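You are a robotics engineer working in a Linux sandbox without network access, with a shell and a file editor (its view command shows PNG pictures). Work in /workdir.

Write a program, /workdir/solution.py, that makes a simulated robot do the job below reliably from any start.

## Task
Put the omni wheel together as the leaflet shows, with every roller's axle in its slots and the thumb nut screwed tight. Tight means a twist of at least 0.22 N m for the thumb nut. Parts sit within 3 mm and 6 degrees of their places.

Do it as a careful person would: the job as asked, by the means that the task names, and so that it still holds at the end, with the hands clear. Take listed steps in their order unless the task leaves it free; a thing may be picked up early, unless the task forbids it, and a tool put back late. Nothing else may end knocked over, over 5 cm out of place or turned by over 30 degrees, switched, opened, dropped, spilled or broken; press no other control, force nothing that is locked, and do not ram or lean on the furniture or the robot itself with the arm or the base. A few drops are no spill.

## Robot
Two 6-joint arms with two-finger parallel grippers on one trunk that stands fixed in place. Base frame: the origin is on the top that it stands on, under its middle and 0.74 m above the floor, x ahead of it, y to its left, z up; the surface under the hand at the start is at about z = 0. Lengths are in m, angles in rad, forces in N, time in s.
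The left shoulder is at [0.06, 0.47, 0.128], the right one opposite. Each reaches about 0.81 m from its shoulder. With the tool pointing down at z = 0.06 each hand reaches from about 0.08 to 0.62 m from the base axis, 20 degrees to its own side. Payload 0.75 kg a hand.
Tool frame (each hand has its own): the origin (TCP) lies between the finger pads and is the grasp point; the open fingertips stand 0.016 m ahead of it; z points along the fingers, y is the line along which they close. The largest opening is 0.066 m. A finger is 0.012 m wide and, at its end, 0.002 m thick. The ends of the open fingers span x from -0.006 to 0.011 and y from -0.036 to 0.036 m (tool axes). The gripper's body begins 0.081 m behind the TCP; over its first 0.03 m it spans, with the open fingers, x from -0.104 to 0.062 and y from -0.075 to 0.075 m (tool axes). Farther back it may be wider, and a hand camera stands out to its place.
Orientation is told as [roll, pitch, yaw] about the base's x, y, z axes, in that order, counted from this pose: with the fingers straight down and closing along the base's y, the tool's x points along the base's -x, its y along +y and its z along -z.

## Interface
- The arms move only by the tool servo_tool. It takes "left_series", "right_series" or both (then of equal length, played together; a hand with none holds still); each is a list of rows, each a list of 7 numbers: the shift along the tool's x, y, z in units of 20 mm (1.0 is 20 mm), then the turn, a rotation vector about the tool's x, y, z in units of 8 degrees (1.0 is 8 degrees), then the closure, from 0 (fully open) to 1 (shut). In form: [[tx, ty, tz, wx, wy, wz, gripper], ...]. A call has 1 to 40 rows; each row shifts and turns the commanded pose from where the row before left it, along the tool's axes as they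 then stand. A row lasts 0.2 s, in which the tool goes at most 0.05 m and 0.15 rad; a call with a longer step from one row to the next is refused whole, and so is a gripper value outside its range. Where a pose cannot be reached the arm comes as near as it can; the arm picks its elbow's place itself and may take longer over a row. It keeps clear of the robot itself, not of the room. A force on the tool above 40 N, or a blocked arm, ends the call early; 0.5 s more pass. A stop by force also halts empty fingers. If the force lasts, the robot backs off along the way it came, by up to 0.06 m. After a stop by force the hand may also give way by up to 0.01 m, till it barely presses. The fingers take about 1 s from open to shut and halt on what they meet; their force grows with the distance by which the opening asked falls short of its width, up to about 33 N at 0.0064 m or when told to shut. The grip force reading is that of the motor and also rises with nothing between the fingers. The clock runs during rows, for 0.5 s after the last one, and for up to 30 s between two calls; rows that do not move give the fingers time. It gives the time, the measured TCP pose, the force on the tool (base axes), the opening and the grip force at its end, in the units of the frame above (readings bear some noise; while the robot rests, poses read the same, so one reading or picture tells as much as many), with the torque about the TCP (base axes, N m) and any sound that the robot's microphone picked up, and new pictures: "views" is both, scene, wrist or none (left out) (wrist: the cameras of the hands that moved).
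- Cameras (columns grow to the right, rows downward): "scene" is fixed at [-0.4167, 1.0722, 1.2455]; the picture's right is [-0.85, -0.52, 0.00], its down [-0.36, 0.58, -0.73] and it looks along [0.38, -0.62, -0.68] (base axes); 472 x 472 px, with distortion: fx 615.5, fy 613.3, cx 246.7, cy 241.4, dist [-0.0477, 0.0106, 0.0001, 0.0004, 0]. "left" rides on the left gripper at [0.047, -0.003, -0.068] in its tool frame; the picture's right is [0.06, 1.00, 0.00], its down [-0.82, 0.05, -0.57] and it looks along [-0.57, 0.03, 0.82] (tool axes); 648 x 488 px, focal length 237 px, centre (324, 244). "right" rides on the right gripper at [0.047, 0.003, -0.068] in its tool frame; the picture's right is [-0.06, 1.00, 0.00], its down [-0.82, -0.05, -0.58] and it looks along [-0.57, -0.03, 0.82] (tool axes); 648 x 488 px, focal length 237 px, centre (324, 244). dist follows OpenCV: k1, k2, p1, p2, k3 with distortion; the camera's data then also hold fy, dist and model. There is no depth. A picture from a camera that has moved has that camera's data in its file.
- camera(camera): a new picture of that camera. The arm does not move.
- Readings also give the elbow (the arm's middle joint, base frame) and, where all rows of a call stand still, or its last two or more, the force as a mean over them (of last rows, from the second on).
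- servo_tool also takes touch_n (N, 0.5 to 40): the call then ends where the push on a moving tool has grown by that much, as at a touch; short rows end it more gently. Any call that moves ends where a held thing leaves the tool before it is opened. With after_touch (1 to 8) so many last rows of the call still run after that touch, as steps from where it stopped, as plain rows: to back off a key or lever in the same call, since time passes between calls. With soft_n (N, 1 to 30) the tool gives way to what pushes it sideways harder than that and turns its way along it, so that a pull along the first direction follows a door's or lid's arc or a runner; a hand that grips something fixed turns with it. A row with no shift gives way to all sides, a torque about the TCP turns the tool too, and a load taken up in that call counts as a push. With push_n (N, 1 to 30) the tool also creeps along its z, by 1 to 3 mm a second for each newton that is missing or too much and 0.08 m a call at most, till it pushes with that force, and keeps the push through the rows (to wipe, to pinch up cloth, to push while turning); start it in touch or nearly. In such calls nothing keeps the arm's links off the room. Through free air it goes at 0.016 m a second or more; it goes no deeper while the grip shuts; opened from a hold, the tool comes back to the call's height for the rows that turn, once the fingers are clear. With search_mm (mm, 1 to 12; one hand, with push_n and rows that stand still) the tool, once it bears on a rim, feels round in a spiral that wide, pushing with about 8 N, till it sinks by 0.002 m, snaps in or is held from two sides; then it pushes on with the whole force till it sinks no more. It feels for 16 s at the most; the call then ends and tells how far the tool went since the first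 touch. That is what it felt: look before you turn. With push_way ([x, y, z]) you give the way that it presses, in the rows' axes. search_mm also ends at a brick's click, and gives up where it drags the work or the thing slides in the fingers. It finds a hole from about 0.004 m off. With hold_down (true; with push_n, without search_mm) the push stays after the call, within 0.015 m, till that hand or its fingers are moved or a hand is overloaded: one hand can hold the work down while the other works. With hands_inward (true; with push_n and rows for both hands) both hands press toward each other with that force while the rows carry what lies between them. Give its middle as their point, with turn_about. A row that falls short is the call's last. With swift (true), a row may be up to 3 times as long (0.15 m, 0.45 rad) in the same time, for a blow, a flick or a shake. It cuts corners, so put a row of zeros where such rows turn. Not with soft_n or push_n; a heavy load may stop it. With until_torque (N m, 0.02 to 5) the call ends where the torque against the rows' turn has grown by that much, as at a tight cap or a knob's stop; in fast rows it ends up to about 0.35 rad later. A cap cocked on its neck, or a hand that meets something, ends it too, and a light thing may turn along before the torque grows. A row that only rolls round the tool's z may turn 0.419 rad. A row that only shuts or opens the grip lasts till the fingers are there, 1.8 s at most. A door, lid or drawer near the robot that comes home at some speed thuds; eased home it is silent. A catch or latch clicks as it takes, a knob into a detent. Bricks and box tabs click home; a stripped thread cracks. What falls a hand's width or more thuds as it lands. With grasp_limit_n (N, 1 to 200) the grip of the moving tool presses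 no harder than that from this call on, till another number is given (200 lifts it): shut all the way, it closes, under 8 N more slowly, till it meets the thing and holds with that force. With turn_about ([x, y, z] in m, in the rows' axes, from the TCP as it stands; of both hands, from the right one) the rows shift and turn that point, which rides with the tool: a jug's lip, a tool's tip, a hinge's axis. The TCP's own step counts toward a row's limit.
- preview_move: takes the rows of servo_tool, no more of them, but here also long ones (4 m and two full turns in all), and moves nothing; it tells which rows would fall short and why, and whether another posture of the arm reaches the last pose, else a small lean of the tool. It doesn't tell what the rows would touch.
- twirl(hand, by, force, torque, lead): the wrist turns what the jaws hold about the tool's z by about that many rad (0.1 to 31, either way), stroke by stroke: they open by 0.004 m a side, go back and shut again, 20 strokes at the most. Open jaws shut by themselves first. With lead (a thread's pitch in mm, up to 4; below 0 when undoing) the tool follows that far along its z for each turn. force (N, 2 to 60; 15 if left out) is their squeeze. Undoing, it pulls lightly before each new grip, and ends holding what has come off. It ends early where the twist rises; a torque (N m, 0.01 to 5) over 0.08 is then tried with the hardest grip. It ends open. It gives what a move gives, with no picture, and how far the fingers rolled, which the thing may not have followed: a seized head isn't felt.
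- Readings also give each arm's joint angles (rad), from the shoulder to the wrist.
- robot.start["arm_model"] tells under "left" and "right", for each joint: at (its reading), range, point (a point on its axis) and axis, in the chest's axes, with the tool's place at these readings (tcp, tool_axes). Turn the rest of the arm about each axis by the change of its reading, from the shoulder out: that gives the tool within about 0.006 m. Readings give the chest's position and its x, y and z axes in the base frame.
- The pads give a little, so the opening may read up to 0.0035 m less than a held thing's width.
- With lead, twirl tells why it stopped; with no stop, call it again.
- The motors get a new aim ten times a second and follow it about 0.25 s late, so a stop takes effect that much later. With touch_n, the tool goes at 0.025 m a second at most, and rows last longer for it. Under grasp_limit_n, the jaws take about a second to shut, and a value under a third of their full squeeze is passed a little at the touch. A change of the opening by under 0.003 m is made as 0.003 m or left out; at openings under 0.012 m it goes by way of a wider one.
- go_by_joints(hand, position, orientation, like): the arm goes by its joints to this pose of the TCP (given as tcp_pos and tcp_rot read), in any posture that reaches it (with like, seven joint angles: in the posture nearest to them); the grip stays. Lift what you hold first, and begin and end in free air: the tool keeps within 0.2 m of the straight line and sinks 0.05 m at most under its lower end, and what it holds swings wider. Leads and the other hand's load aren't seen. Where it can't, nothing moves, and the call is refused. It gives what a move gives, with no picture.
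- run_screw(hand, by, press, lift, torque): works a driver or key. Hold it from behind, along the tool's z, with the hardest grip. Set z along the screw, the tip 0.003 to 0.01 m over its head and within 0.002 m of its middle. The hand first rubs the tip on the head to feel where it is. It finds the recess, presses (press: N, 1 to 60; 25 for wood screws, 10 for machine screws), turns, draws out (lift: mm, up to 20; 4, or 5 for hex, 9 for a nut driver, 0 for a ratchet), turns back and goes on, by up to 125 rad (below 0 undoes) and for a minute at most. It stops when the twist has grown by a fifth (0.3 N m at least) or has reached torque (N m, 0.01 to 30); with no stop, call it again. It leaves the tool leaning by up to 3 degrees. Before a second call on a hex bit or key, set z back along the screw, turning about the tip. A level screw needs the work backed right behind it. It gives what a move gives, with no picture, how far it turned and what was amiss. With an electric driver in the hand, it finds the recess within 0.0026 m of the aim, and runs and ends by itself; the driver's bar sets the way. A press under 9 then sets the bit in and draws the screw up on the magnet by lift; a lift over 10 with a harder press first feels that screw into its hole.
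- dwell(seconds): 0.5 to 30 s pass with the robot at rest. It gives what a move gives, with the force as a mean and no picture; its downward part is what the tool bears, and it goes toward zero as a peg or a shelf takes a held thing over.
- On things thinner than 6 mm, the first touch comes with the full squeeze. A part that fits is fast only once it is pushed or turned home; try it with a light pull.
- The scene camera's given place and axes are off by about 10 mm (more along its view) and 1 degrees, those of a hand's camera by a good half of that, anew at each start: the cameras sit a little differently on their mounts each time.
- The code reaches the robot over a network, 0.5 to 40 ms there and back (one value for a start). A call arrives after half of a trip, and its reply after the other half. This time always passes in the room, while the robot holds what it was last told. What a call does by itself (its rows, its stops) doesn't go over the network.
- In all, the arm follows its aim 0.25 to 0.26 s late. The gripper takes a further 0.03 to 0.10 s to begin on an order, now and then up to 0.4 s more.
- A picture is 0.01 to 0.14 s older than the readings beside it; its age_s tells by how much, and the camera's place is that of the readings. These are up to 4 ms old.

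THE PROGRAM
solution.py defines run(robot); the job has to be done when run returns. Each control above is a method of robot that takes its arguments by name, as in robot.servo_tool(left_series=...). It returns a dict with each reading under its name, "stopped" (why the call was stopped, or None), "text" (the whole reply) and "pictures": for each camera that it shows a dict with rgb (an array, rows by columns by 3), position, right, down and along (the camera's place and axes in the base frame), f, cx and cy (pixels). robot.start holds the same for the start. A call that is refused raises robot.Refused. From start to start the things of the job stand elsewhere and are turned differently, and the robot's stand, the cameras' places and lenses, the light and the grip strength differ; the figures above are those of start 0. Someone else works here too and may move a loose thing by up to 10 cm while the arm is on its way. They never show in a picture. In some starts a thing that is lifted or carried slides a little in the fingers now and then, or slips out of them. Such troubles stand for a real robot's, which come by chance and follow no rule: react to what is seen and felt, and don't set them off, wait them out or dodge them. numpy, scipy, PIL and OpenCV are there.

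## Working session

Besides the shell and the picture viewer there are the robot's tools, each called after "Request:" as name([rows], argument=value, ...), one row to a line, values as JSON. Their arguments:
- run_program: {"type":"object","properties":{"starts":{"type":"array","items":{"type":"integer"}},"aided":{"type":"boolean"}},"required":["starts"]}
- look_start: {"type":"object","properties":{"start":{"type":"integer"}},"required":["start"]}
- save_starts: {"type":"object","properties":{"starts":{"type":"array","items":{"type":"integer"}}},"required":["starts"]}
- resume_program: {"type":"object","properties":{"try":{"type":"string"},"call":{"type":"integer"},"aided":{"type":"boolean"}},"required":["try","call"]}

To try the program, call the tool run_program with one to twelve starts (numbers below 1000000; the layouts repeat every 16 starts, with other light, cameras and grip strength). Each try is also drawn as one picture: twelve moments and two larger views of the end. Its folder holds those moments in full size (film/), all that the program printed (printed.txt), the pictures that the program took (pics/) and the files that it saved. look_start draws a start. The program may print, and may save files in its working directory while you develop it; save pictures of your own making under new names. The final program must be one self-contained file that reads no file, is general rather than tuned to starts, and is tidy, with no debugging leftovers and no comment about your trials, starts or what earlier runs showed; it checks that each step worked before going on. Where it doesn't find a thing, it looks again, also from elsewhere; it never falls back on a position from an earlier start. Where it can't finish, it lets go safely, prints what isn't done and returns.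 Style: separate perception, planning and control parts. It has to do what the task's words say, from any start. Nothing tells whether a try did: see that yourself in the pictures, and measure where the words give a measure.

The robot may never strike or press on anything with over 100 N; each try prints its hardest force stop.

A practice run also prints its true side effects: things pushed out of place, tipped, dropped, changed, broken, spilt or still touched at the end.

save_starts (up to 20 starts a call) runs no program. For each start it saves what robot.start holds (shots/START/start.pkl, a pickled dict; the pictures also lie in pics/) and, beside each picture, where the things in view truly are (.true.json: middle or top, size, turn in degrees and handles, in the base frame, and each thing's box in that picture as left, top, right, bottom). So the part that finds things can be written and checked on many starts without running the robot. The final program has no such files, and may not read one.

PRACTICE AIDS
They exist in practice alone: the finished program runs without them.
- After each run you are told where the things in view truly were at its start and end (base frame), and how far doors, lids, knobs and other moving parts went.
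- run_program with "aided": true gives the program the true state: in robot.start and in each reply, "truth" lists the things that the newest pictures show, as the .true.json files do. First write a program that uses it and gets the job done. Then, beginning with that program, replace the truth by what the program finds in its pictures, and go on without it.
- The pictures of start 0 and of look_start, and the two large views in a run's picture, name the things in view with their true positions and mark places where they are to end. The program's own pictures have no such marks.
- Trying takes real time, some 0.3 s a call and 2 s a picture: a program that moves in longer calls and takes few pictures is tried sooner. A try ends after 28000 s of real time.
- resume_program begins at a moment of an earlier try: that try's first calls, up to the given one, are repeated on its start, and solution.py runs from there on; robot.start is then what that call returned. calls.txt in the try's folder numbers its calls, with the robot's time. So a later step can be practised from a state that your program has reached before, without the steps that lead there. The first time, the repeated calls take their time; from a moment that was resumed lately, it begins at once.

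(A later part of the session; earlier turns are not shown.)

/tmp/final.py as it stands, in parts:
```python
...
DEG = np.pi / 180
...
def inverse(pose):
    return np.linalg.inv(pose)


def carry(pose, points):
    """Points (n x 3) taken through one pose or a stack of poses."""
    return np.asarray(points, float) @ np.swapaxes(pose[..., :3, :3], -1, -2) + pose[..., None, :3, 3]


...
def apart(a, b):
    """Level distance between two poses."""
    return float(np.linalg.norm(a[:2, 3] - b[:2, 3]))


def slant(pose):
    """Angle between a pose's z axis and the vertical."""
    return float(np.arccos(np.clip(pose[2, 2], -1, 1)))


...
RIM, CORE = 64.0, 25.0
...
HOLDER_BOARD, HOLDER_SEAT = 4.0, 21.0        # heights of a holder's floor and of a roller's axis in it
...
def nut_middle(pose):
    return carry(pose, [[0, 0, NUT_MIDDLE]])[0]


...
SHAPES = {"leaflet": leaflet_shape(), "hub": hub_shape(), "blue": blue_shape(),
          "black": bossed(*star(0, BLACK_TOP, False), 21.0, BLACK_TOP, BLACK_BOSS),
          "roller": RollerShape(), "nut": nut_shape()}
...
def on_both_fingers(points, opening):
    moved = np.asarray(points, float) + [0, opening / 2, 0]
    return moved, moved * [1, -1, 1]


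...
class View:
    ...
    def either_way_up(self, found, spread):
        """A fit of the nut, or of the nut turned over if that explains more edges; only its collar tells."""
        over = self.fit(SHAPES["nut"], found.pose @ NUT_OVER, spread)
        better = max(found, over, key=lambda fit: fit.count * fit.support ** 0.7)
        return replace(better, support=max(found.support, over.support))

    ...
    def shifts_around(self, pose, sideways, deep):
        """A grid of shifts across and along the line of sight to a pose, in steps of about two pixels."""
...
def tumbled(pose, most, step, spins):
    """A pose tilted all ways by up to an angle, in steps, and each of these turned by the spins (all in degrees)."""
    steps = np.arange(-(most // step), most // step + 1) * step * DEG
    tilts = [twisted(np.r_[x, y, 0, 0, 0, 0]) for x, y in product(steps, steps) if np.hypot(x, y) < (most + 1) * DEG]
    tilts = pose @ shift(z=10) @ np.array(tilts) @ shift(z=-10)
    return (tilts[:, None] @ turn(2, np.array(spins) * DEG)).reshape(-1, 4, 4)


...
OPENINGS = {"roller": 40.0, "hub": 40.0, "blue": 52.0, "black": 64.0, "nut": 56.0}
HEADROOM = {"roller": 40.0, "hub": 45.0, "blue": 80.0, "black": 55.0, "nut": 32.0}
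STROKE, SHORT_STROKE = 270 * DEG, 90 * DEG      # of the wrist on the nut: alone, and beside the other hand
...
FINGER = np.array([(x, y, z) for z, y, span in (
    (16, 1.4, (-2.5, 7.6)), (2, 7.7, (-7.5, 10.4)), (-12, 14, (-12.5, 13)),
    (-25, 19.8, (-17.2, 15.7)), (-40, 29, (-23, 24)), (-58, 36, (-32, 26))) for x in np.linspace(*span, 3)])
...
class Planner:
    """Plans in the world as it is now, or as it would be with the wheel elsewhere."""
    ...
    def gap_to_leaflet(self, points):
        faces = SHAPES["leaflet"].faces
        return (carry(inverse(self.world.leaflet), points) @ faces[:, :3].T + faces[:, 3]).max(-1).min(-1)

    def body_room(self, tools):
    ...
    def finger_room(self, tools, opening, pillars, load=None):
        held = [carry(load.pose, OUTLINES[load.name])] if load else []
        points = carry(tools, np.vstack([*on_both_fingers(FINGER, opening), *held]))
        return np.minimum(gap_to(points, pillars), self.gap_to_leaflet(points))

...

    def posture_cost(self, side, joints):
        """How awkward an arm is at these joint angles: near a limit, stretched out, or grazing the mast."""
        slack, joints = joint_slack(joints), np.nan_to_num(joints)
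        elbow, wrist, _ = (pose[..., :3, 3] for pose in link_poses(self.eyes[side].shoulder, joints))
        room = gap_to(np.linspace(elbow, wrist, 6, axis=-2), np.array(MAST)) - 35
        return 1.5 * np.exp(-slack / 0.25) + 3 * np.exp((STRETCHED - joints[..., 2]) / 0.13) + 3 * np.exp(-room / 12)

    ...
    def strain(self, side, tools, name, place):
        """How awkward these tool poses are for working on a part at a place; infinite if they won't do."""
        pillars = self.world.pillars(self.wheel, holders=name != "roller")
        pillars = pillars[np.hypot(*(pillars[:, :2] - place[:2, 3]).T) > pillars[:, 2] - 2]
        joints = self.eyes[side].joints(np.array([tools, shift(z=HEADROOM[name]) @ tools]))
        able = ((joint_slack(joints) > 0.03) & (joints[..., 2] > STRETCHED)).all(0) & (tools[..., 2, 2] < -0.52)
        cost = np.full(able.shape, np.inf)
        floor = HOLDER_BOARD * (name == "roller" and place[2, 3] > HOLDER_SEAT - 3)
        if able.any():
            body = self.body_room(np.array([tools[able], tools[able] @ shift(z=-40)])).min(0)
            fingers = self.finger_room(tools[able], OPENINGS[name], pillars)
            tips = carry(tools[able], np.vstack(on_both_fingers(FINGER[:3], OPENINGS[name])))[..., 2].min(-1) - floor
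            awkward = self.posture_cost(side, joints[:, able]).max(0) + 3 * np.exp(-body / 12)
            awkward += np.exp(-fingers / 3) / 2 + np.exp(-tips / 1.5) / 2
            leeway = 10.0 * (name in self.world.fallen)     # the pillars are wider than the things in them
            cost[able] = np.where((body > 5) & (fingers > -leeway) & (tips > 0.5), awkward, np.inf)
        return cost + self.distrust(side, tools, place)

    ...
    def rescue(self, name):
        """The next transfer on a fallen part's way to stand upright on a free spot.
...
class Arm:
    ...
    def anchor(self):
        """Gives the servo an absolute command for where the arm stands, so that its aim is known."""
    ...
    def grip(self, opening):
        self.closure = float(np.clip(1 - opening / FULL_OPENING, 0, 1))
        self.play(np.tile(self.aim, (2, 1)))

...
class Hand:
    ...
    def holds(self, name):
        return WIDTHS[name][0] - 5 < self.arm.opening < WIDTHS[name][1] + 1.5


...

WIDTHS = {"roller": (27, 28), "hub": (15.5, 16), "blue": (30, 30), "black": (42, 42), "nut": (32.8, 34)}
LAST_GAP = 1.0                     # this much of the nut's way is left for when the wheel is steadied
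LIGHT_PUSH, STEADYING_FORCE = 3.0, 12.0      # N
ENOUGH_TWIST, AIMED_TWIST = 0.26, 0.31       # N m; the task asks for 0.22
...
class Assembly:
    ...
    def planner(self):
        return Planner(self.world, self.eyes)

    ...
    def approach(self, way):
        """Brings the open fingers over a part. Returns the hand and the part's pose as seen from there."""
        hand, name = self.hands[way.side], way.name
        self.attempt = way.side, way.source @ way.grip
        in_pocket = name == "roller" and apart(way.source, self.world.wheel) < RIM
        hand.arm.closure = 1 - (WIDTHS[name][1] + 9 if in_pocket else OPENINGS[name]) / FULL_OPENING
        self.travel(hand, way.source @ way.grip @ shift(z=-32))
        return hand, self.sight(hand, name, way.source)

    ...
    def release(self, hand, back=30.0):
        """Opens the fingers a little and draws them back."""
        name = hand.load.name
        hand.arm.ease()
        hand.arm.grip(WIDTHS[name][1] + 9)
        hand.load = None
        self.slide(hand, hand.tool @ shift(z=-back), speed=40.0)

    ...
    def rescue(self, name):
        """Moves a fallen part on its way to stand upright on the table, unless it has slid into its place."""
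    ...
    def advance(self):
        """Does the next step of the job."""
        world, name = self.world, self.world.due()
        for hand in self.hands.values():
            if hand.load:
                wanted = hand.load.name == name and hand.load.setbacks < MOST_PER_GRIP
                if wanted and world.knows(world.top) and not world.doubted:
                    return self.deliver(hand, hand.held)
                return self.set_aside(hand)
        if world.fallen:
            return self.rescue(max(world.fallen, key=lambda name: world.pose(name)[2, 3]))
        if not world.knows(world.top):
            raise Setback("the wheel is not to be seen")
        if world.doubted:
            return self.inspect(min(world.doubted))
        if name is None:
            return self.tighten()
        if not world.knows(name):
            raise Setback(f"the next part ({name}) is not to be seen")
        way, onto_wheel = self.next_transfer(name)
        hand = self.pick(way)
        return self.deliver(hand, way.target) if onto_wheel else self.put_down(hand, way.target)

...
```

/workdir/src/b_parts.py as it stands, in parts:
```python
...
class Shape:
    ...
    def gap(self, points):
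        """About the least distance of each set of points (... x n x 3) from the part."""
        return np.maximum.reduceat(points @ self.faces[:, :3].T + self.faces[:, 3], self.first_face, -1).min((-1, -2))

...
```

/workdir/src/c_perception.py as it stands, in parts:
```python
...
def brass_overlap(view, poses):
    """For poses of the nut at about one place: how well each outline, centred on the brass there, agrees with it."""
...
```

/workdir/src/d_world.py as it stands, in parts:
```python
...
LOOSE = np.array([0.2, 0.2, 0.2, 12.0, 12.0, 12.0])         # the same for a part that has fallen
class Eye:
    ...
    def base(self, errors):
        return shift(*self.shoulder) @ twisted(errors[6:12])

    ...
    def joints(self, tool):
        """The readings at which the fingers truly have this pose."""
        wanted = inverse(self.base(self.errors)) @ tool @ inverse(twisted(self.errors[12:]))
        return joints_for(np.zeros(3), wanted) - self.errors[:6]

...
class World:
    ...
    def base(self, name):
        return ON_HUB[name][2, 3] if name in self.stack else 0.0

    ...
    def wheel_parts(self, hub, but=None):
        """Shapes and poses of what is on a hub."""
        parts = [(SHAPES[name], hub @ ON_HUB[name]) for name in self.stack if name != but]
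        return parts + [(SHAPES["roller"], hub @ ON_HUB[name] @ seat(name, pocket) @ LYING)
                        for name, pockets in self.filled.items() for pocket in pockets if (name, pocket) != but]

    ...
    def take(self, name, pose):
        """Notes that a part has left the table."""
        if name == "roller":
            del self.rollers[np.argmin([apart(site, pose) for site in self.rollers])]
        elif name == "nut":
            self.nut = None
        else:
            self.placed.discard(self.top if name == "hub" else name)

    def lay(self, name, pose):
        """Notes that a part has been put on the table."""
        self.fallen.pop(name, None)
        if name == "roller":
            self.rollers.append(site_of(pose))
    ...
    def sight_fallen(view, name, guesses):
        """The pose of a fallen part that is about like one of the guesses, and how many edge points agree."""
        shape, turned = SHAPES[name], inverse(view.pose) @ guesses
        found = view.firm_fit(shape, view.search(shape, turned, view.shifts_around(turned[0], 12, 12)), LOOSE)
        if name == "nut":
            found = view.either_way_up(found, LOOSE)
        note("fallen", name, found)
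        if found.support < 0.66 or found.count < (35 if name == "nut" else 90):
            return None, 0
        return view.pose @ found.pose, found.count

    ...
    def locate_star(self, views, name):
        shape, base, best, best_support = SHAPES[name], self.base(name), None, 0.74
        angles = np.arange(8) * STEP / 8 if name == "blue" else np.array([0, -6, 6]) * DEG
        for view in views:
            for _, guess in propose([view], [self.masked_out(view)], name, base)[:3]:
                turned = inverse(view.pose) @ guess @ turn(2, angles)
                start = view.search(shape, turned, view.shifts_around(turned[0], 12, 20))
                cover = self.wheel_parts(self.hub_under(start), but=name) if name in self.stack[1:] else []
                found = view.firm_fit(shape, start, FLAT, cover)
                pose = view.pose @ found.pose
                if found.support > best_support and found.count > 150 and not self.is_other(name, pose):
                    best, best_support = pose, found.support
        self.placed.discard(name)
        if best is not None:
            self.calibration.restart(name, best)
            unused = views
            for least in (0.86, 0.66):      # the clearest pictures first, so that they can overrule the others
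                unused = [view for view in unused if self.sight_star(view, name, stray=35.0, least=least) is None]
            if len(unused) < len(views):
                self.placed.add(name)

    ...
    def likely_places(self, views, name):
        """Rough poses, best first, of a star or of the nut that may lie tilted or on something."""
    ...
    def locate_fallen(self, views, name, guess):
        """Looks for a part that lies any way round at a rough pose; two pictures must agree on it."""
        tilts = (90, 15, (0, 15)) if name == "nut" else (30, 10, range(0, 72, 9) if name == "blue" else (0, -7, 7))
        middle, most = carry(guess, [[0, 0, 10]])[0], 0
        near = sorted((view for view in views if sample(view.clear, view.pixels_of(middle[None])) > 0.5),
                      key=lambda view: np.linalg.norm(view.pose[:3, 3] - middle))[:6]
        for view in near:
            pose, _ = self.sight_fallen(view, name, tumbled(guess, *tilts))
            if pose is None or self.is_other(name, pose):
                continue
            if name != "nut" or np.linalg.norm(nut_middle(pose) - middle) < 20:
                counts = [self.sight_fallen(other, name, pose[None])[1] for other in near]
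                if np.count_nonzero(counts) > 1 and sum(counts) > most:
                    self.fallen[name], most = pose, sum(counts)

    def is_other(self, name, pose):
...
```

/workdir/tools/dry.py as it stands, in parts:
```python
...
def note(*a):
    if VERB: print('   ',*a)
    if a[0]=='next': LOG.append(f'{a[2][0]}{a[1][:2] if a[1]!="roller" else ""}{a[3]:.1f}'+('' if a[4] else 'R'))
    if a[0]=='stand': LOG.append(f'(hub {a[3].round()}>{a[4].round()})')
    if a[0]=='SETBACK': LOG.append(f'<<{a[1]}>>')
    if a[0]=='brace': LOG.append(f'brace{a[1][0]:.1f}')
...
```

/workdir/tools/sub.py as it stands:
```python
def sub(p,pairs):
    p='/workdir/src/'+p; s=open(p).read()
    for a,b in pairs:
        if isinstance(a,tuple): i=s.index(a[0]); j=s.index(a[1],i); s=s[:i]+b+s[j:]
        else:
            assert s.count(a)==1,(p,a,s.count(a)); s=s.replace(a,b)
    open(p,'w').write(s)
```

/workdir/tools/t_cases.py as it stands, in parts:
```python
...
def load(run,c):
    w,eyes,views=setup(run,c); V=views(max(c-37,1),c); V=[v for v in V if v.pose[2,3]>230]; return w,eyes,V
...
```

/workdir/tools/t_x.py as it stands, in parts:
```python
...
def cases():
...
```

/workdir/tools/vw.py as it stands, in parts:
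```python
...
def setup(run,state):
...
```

```bash
cd /workdir/tools; cat > e_tmp.py <<'E'
from sub import sub
sub('d_world.py',[
(('        tilts = (90, 15, (0, 15))','        middle, most ='),''),
('''        for view in near:
            pose, _ = self.sight_fallen(view, name, tumbled(guess, *tilts))
''','''        if name == "nut":
            guesses = tumbled(guess, 90, 12, (0, 15))
            overlap = sum((brass_overlap(view, guesses) for view in near[:3]), np.zeros(len(guesses)))
            guesses = guesses[np.argsort(-overlap)[:120]]
        else:
            guesses = tumbled(guess, 30, 10, range(0, 72, 9) if name == "blue" else (0, -7, 7))
        for view in near:
            pose, _ = self.sight_fallen(view, name, guesses)
'''),
('''view.shifts_around(turned[0], 12, 12)), LOOSE)
        if name == "nut":
            found = view.either_way_up(found, LOOSE)
        note("fallen", name, found)
        if found.support < 0.66 or found.count < (35 if name == "nut" else 90):
''','''view.shifts_around(turned[0], 12, 12)), LOOSE)
        least, fewest = (0.54, 40) if name == "nut" else (0.66, 90)
        if name == "nut":
            found = view.either_way_up(found, LOOSE)
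        note("fallen", name, found)
        if found.support < least or found.count < fewest:
'''),
('''name, base)[:3]:
                turned''','''name, base)[:3]:
                turned'''),
('best, best_support = SHAPES[name], self.base(name), None, 0.74','best, best_support = SHAPES[name], self.base(name), None, 0.66 if name in self.stack[1:] else 0.74'),
('shape, base, best, best_support = SHAPES[name], self.base(name), None, 0.66','shape, base, best = SHAPES[name], self.base(name), None\n        best_support = 0.66'),
])
sub('e_planning.py',[
('''        faces = SHAPES["leaflet"].faces
        return (carry(inverse(self.world.leaflet), points) @ faces[:, :3].T + faces[:, 3]).max(-1).min(-1)
''','''        return SHAPES["leaflet"].gap(carry(inverse(self.world.leaflet), points))

    def gap_to_wheel(self, tools, name):
        """How far the fingers keep from the wheel's own shape while they shut on a part that lies on it."""
        tips = [side for opening in (self.opening(name), WIDTHS[name][0]) for side in on_both_fingers(FINGER, opening)]
        points = carry(tools, np.vstack(tips))
        return np.min([shape.gap(carry(inverse(pose), points)) for shape, pose in self.world.wheel_parts(self.wheel)], 0)
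'''),
('''    def posture_cost(''','''    def opening(self, name):
        return WIDTHS[name][1] + NARROW if name in self.world.fallen else OPENINGS[name]

    def posture_cost('''),
(('            fingers = self.finger_room(tools[able]','        return cost + self.distrust'),'''            fingers = self.finger_room(tools[able], self.opening(name), pillars)
            tips = carry(tools[able], np.vstack(on_both_fingers(FINGER[:3], self.opening(name))))[..., 2].min(-1) - floor
            awkward = self.posture_cost(side, joints[:, able]).max(0) + 3 * np.exp(-body / 12)
            awkward += np.exp(-fingers / 3) / 2 + np.exp(-tips / 1.5) / 2
            if name in self.world.fallen:       # the pillars are wider than the things in them
                fingers += 10
                if self.wheel is not None and apart(place, self.wheel) < RIM:
                    fingers = np.minimum(fingers, self.gap_to_wheel(tools[able], name))
                awkward += 2 * np.exp(-fingers / 2) + 4 * tools[able][:, 2, 1] ** 2
            cost[able] = np.where((body > 5) & (fingers > 0) & (tips > 0.5), awkward, np.inf)
'''),
('HEADROOM = {','''WIDTHS = {"roller": (27, 28), "hub": (15.5, 16), "blue": (30, 30), "black": (42, 42), "nut": (32.8, 34)}
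NARROW = 9.0                       # where room is scarce the fingers open this much wider than the part
HEADROOM = {'''),
])
sub('g_task.py',[
('WIDTHS = {"roller": (27, 28), "hub": (15.5, 16), "blue": (30, 30), "black": (42, 42), "nut": (32.8, 34)}\n',''),
('(WIDTHS[name][1] + 9 if in_pocket else OPENINGS[name])','(WIDTHS[name][1] + NARROW if in_pocket else self.planner.opening(name))'),
('hand.arm.grip(WIDTHS[name][1] + 9)','hand.arm.grip(WIDTHS[name][1] + NARROW)'),
('''        for hand in self.hands.values():
            if hand.load and not hand.holds(hand.load.name):
''','''        for hand in self.hands.values():
            hand.arm.anchor()
            if hand.load and not hand.holds(hand.load.name):
'''),
])
E
python3 e_tmp.py; python3 final.py /tmp/final.py; cat > t_y.py <<'E'
from t_x import *
k=int(sys.argv[1])
for i,(run,c,t,tilt) in enumerate(cases()):
    if i%2!=k or t[2]<10: continue
    w,eyes,views=setup(run,c); V=views(c-62,c); far=[v for v in V if v.pose[2,3]>270][-16:]; near=V[-3:]; G=w.likely_places(far,'nut'); w.fallen={}; w.nut=None; t0=time.time()
    w.locate_star(far,w.top); w.locate_fallen(far+near,'nut',G[0]); p=w.fallen.get('nut'); out='none'; t1=time.time()
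    if p is not None:
        P=Planner(w,eyes); way=P.rescue('nut'); T=way.source@way.grip
        out='%s %.0f | %s cost %.1f close-tilt %.0f lean %.0f rest %.0f gap %.1f'%((nut_middle(p)-t).round(),slant(p)/DEG,way.side,way.cost,np.arcsin(T[2,1])/DEG,180-slant(T)/DEG,slant(way.target)/DEG,P.gap_to_wheel(T,'nut') if w.wheel is not None else -99)
    print(run[-3:],c,t[2],tilt,out,'%.0f+%.0fs'%(t1-t0,time.time()-t1),flush=True)
E
python3 t_y.py 0 > /tmp/y0 2>&1 & python3 t_y.py 1 > /tmp/y1 2>&1; wait; sort /tmp/y0 /tmp/y1
```

```text
long 1349 121 return np.min([shape.gap(carry(inverse(pose), points)) for shape, pose in self.world.wheel_parts(self.wheel)], 0)
long 1405 121 tips = carry(tools[able], np.vstack(on_both_fingers(FINGER[:3], self.opening(name))))[..., 2].min(-1) - floor
2405 lines
321 1121 13.0 0 [-2. -0.  3.] 5 | right cost 0.5 close-tilt -4 lean 5 rest 0 gap 28.3 11+3s
321 1423 13.0 0 [-3. -0.  9.] 12 | right cost 2.5 close-tilt -10 lean 20 rest 0 gap 42.4 11+3s
321 1634 13.0 0 [-3.  0.  3.] 1 | right cost 2.8 close-tilt 1 lean 1 rest 0 gap 25.2 10+3s
321 422 22.0 60 [-2. -1. -0.] 60 | right cost 1.0 close-tilt 1 lean 50 rest 0 gap 90.2 12+3s
321 543 66.0 17 [-5.  1.  1.] 16 | right cost 1.2 close-tilt -11 lean 16 rest 0 gap 2.1 11+4s
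322 465 68.0 53 [-3.  2.  0.] 52 | right cost 2.3 close-tilt 7 lean 52 rest 0 gap 1.5 11+4s
322 545 68.0 55 [-3.  2.  0.] 55 | left cost 5.9 close-tilt -9 lean 10 rest 0 gap 0.7 11+4s
322 626 76.0 50 [-2. 11. -1.] 51 | left cost 2.7 close-tilt -5 lean 21 rest 0 gap 8.2 11+4s
322 706 74.0 28 [-6. 10.  1.] 30 | right cost 0.9 close-tilt -8 lean 40 rest 0 gap 6.1 10+3s
322 832 17.0 90 [-13.   5. -12.] 88 | left cost 20.0 close-tilt 13 lean 88 rest 0 gap 28.1 10+3s
323 414 14.0 45 [ 2. -3.  1.] 45 | right cost 0.8 close-tilt -5 lean 45 rest 0 gap 90.5 11+3s
323 655 67.0 47 [ 1. -3.  2.] 47 | right cost 2.1 close-tilt -5 lean 47 rest 0 gap 2.5 11+3s
323 882 69.0 60 [ 1. -2.  1.] 60 | right cost 2.6 close-tilt -3 lean 40 rest 0 gap 3.0 10+3s
323 961 67.0 48 [ 1. -2.  1.] 48 | right cost 2.6 close-tilt -5 lean 38 rest 0 gap 0.7 11+3s
324 645 17.0 90 [1. 3. 2.] 88 | right cost 7.1 close-tilt -11 lean 11 rest 90 gap 93.9 10+3s
328 447 68.0 55 [-2.  4.  2.] 55 | left cost 2.6 close-tilt -8 lean 45 rest 0 gap 1.2 10+3s
328 642 20.0 149 [-4.  1. -2.] 149 | left cost 5.8 close-tilt -15 lean 20 rest 90 gap 84.6 10+3s
328 794 20.0 149 [-4.  1. -2.] 156 | left cost 6.3 close-tilt -11 lean 22 rest 90 gap 83.7 9+6s
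328 939 22.0 143 [-4.  0.  1.] 17 | left cost 2.5 close-tilt -15 lean 15 rest 0 gap 81.3 9+4s
330 545 67.0 180 [1. 4. 1.] 175 | right cost 3.6 close-tilt 3 lean 54 rest 90 gap 5.3 12+4s
330 754 68.0 60 [-1. -9. 15.] 63 | left cost 1.1 close-tilt -8 lean 54 rest 0 gap 6.2 12+4s
330 834 68.0 60 [ 0.  5. -2.] 114 | right cost 4.8 close-tilt 4 lean 6 rest 90 gap 1.5 12+3s
```

```bash
cd /workdir/tools; cat > e_tmp.py <<'E'
from sub import sub
sub('d_world.py',[
('''                counts = [self.sight_fallen(other, name, pose[None])[1] for other in near]
                if np.count_nonzero(counts) > 1 and sum(counts) > most:
                    self.fallen[name], most = pose, sum(counts)
''','''                poses, counts = zip(*(self.sight_fallen(other, name, pose[None]) for other in near))
                if np.count_nonzero(counts) > 1 and sum(counts) > most:
                    self.fallen[name], most = poses[np.argmax(counts)], sum(counts)
'''),
])
sub('e_planning.py',[
('''        points = carry(tools, np.vstack(tips))
        return np.min([shape.gap(carry(inverse(pose), points)) for shape, pose in self.world.wheel_parts(self.wheel)], 0)
''','''        points, parts = carry(tools, np.vstack(tips)), self.world.wheel_parts(self.wheel)
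        return np.min([shape.gap(carry(inverse(pose), points)) for shape, pose in parts], 0)
'''),
('''        floor = HOLDER_BOARD *''','''        opening, floor = self.opening(name), HOLDER_BOARD *'''),
('self.finger_room(tools[able], self.opening(name), pillars)','self.finger_room(tools[able], opening, pillars)'),
('on_both_fingers(FINGER[:3], self.opening(name))','on_both_fingers(FINGER[:3], opening)'),
])
E
python3 e_tmp.py; python3 final.py /tmp/final.py; python3 t_y.py 0 > /tmp/y0 2>&1 & python3 t_y.py 1 > /tmp/y1 2>&1; wait; sort /tmp/y0 /tmp/y1 | cut -d'|' -f1 | paste - - ; python3 dry.py "3" 1; grep -B3 -A3 rejected ../runs/031_start102/notes.txt | cut -c1-110 | head -40
```

```text
2405 lines
321 1121 13.0 0 [-3. -0.  2.] 2 	321 1423 13.0 0 [-4.  0.  3.] 1 
321 1634 13.0 0 [-2. -1.  9.] 8 	321 422 22.0 60 [-3. -2.  0.] 59 
321 543 66.0 17 [-5.  0. -1.] 17 	322 465 68.0 53 [ -5.  -6. -10.] 122 
322 545 68.0 55 [-3.  2.  0.] 55 	322 626 76.0 50 [-3. 10.  0.] 131 
322 706 74.0 28 [-13.  13.  -4.] 31 	322 832 17.0 90 [-8. 14. -2.] 85 
323 414 14.0 45 [ 2. -3.  1.] 45 	323 655 67.0 47 [ 1. -4. -2.] 47 
323 882 69.0 60 [ 1. -2.  0.] 60 	323 961 67.0 48 [ 2.  0. -1.] 125 
324 645 17.0 90 [ 4.  1. -9.] 83 	328 447 68.0 55 [-2. -2.  6.] 56 
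328 642 20.0 149 [-4.  1. -1.] 149 	328 794 20.0 149 [-4.  1. -2.] 149 
328 939 22.0 143 [-5. -3. -2.] 164 	330 545 67.0 180 [1. 2. 1.] 180 
330 754 68.0 60 [-0.  6. -0.] 60 	330 834 68.0 60 [ 0.  9. -8.] 114 
3 1 OK  elbow 0.89 fine 0.96 room 23  l0.9 l0.9 l1.2 r1.0 r0.9 lbl0.4 l0.4 l0.5 r0.6 r0.5 r0.6 rbl1.3 rnu1.3 brace2.1 19s
339 672s SETBACK the right arm was stopped: stopped in row 8 (right hand): the held thing left the tool; the c
359 716s star black 0.87/214
359 716s moved black
359 716s rejected black
359 716s star black 0.86/322
359 716s moved black
359 716s rejected black
359 716s star black 0.00/0
359 716s star black 0.00/0
359 716s star black 0.75/309
359 716s moved black
359 716s rejected black
359 716s star black 0.83/269
359 716s moved black
359 716s rejected black
359 716s star black 0.91/74
359 716s moved black
359 716s rejected black
359 716s star black 0.83/67
359 716s roller  0.99/100
359 716s roller  0.63/55
--
359 716s survey ['blue', 'black'] set()
377 765s star black 0.87/214
377 765s moved black
377 765s rejected black
377 765s star black 0.86/322
377 765s moved black
377 765s rejected black
377 765s star black 0.00/0
377 765s star black 0.00/0
377 765s star black 0.75/308
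377 765s moved black
377 765s rejected black
377 765s star black 0.83/269
377 765s moved black
377 765s rejected black
377 765s star black 0.90/70
377 765s moved black
377 765s rejected black
```

```bash
cd /workdir/tools; cat > e_tmp.py <<'E'
from sub import sub
sub('d_world.py',[
('''                poses, counts = zip(*(self.sight_fallen(other, name, pose[None]) for other in near))
                if np.count_nonzero(counts) > 1 and sum(counts) > most:
                    self.fallen[name], most = poses[np.argmax(counts)], sum(counts)
''','''                counts = [self.sight_fallen(other, name, pose[None])[1] for other in near]
                if np.count_nonzero(counts) > 1 and count + sum(counts) > most:
                    self.fallen[name], most = pose, count + sum(counts)
'''),
('pose, _ = self.sight_fallen(view, name, guesses)','pose, count = self.sight_fallen(view, name, guesses)'),
])
E
python3 e_tmp.py; python3 final.py /tmp/final.py; python3 t_y.py 0 > /tmp/y0 2>&1 & python3 t_y.py 1 > /tmp/y1 2>&1; wait; sort /tmp/y0 /tmp/y1 | cut -d'|' -f1 | paste - - ; cd /workdir; cp -r src src_036; tools/build.sh tools/p_main.py; du -sh runs; df -h /workdir | tail -1
```

```text
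2405 lines
321 1121 13.0 0 [-2. -0.  3.] 5 	321 1423 13.0 0 [-3. -0.  9.] 12 
321 1634 13.0 0 [-3.  0.  3.] 1 	321 422 22.0 60 [-3. -1.  1.] 60 
321 543 66.0 17 [-4.  1.  0.] 18 	322 465 68.0 53 [-3.  2.  0.] 52 
322 545 68.0 55 [-3.  2.  0.] 55 	322 626 76.0 50 [-3. 11. -1.] 53 
322 706 74.0 28 [-6. 11.  0.] 30 	322 832 17.0 90 [-13.   5. -12.] 88 
323 414 14.0 45 [ 2. -3.  1.] 45 	323 655 67.0 47 [ 1. -2.  1.] 47 
323 882 69.0 60 [ 1. -2.  1.] 60 	323 961 67.0 48 [ 1. -2.  0.] 48 
324 645 17.0 90 [1. 3. 2.] 88 	328 447 68.0 55 [-3.  2.  1.] 54 
328 642 20.0 149 [-4.  1. -2.] 149 	328 794 20.0 149 [-4.  1. -2.] 156 
328 939 22.0 143 [-4.  0.  1.] 17 	330 545 67.0 180 [1. 4. 1.] 175 
330 754 68.0 60 [-0.  6. -1.] 60 	330 834 68.0 60 [ 0.  5. -2.] 114 
5.4G	runs
/dev/vda        252G  6.9G   75G   9% /
```

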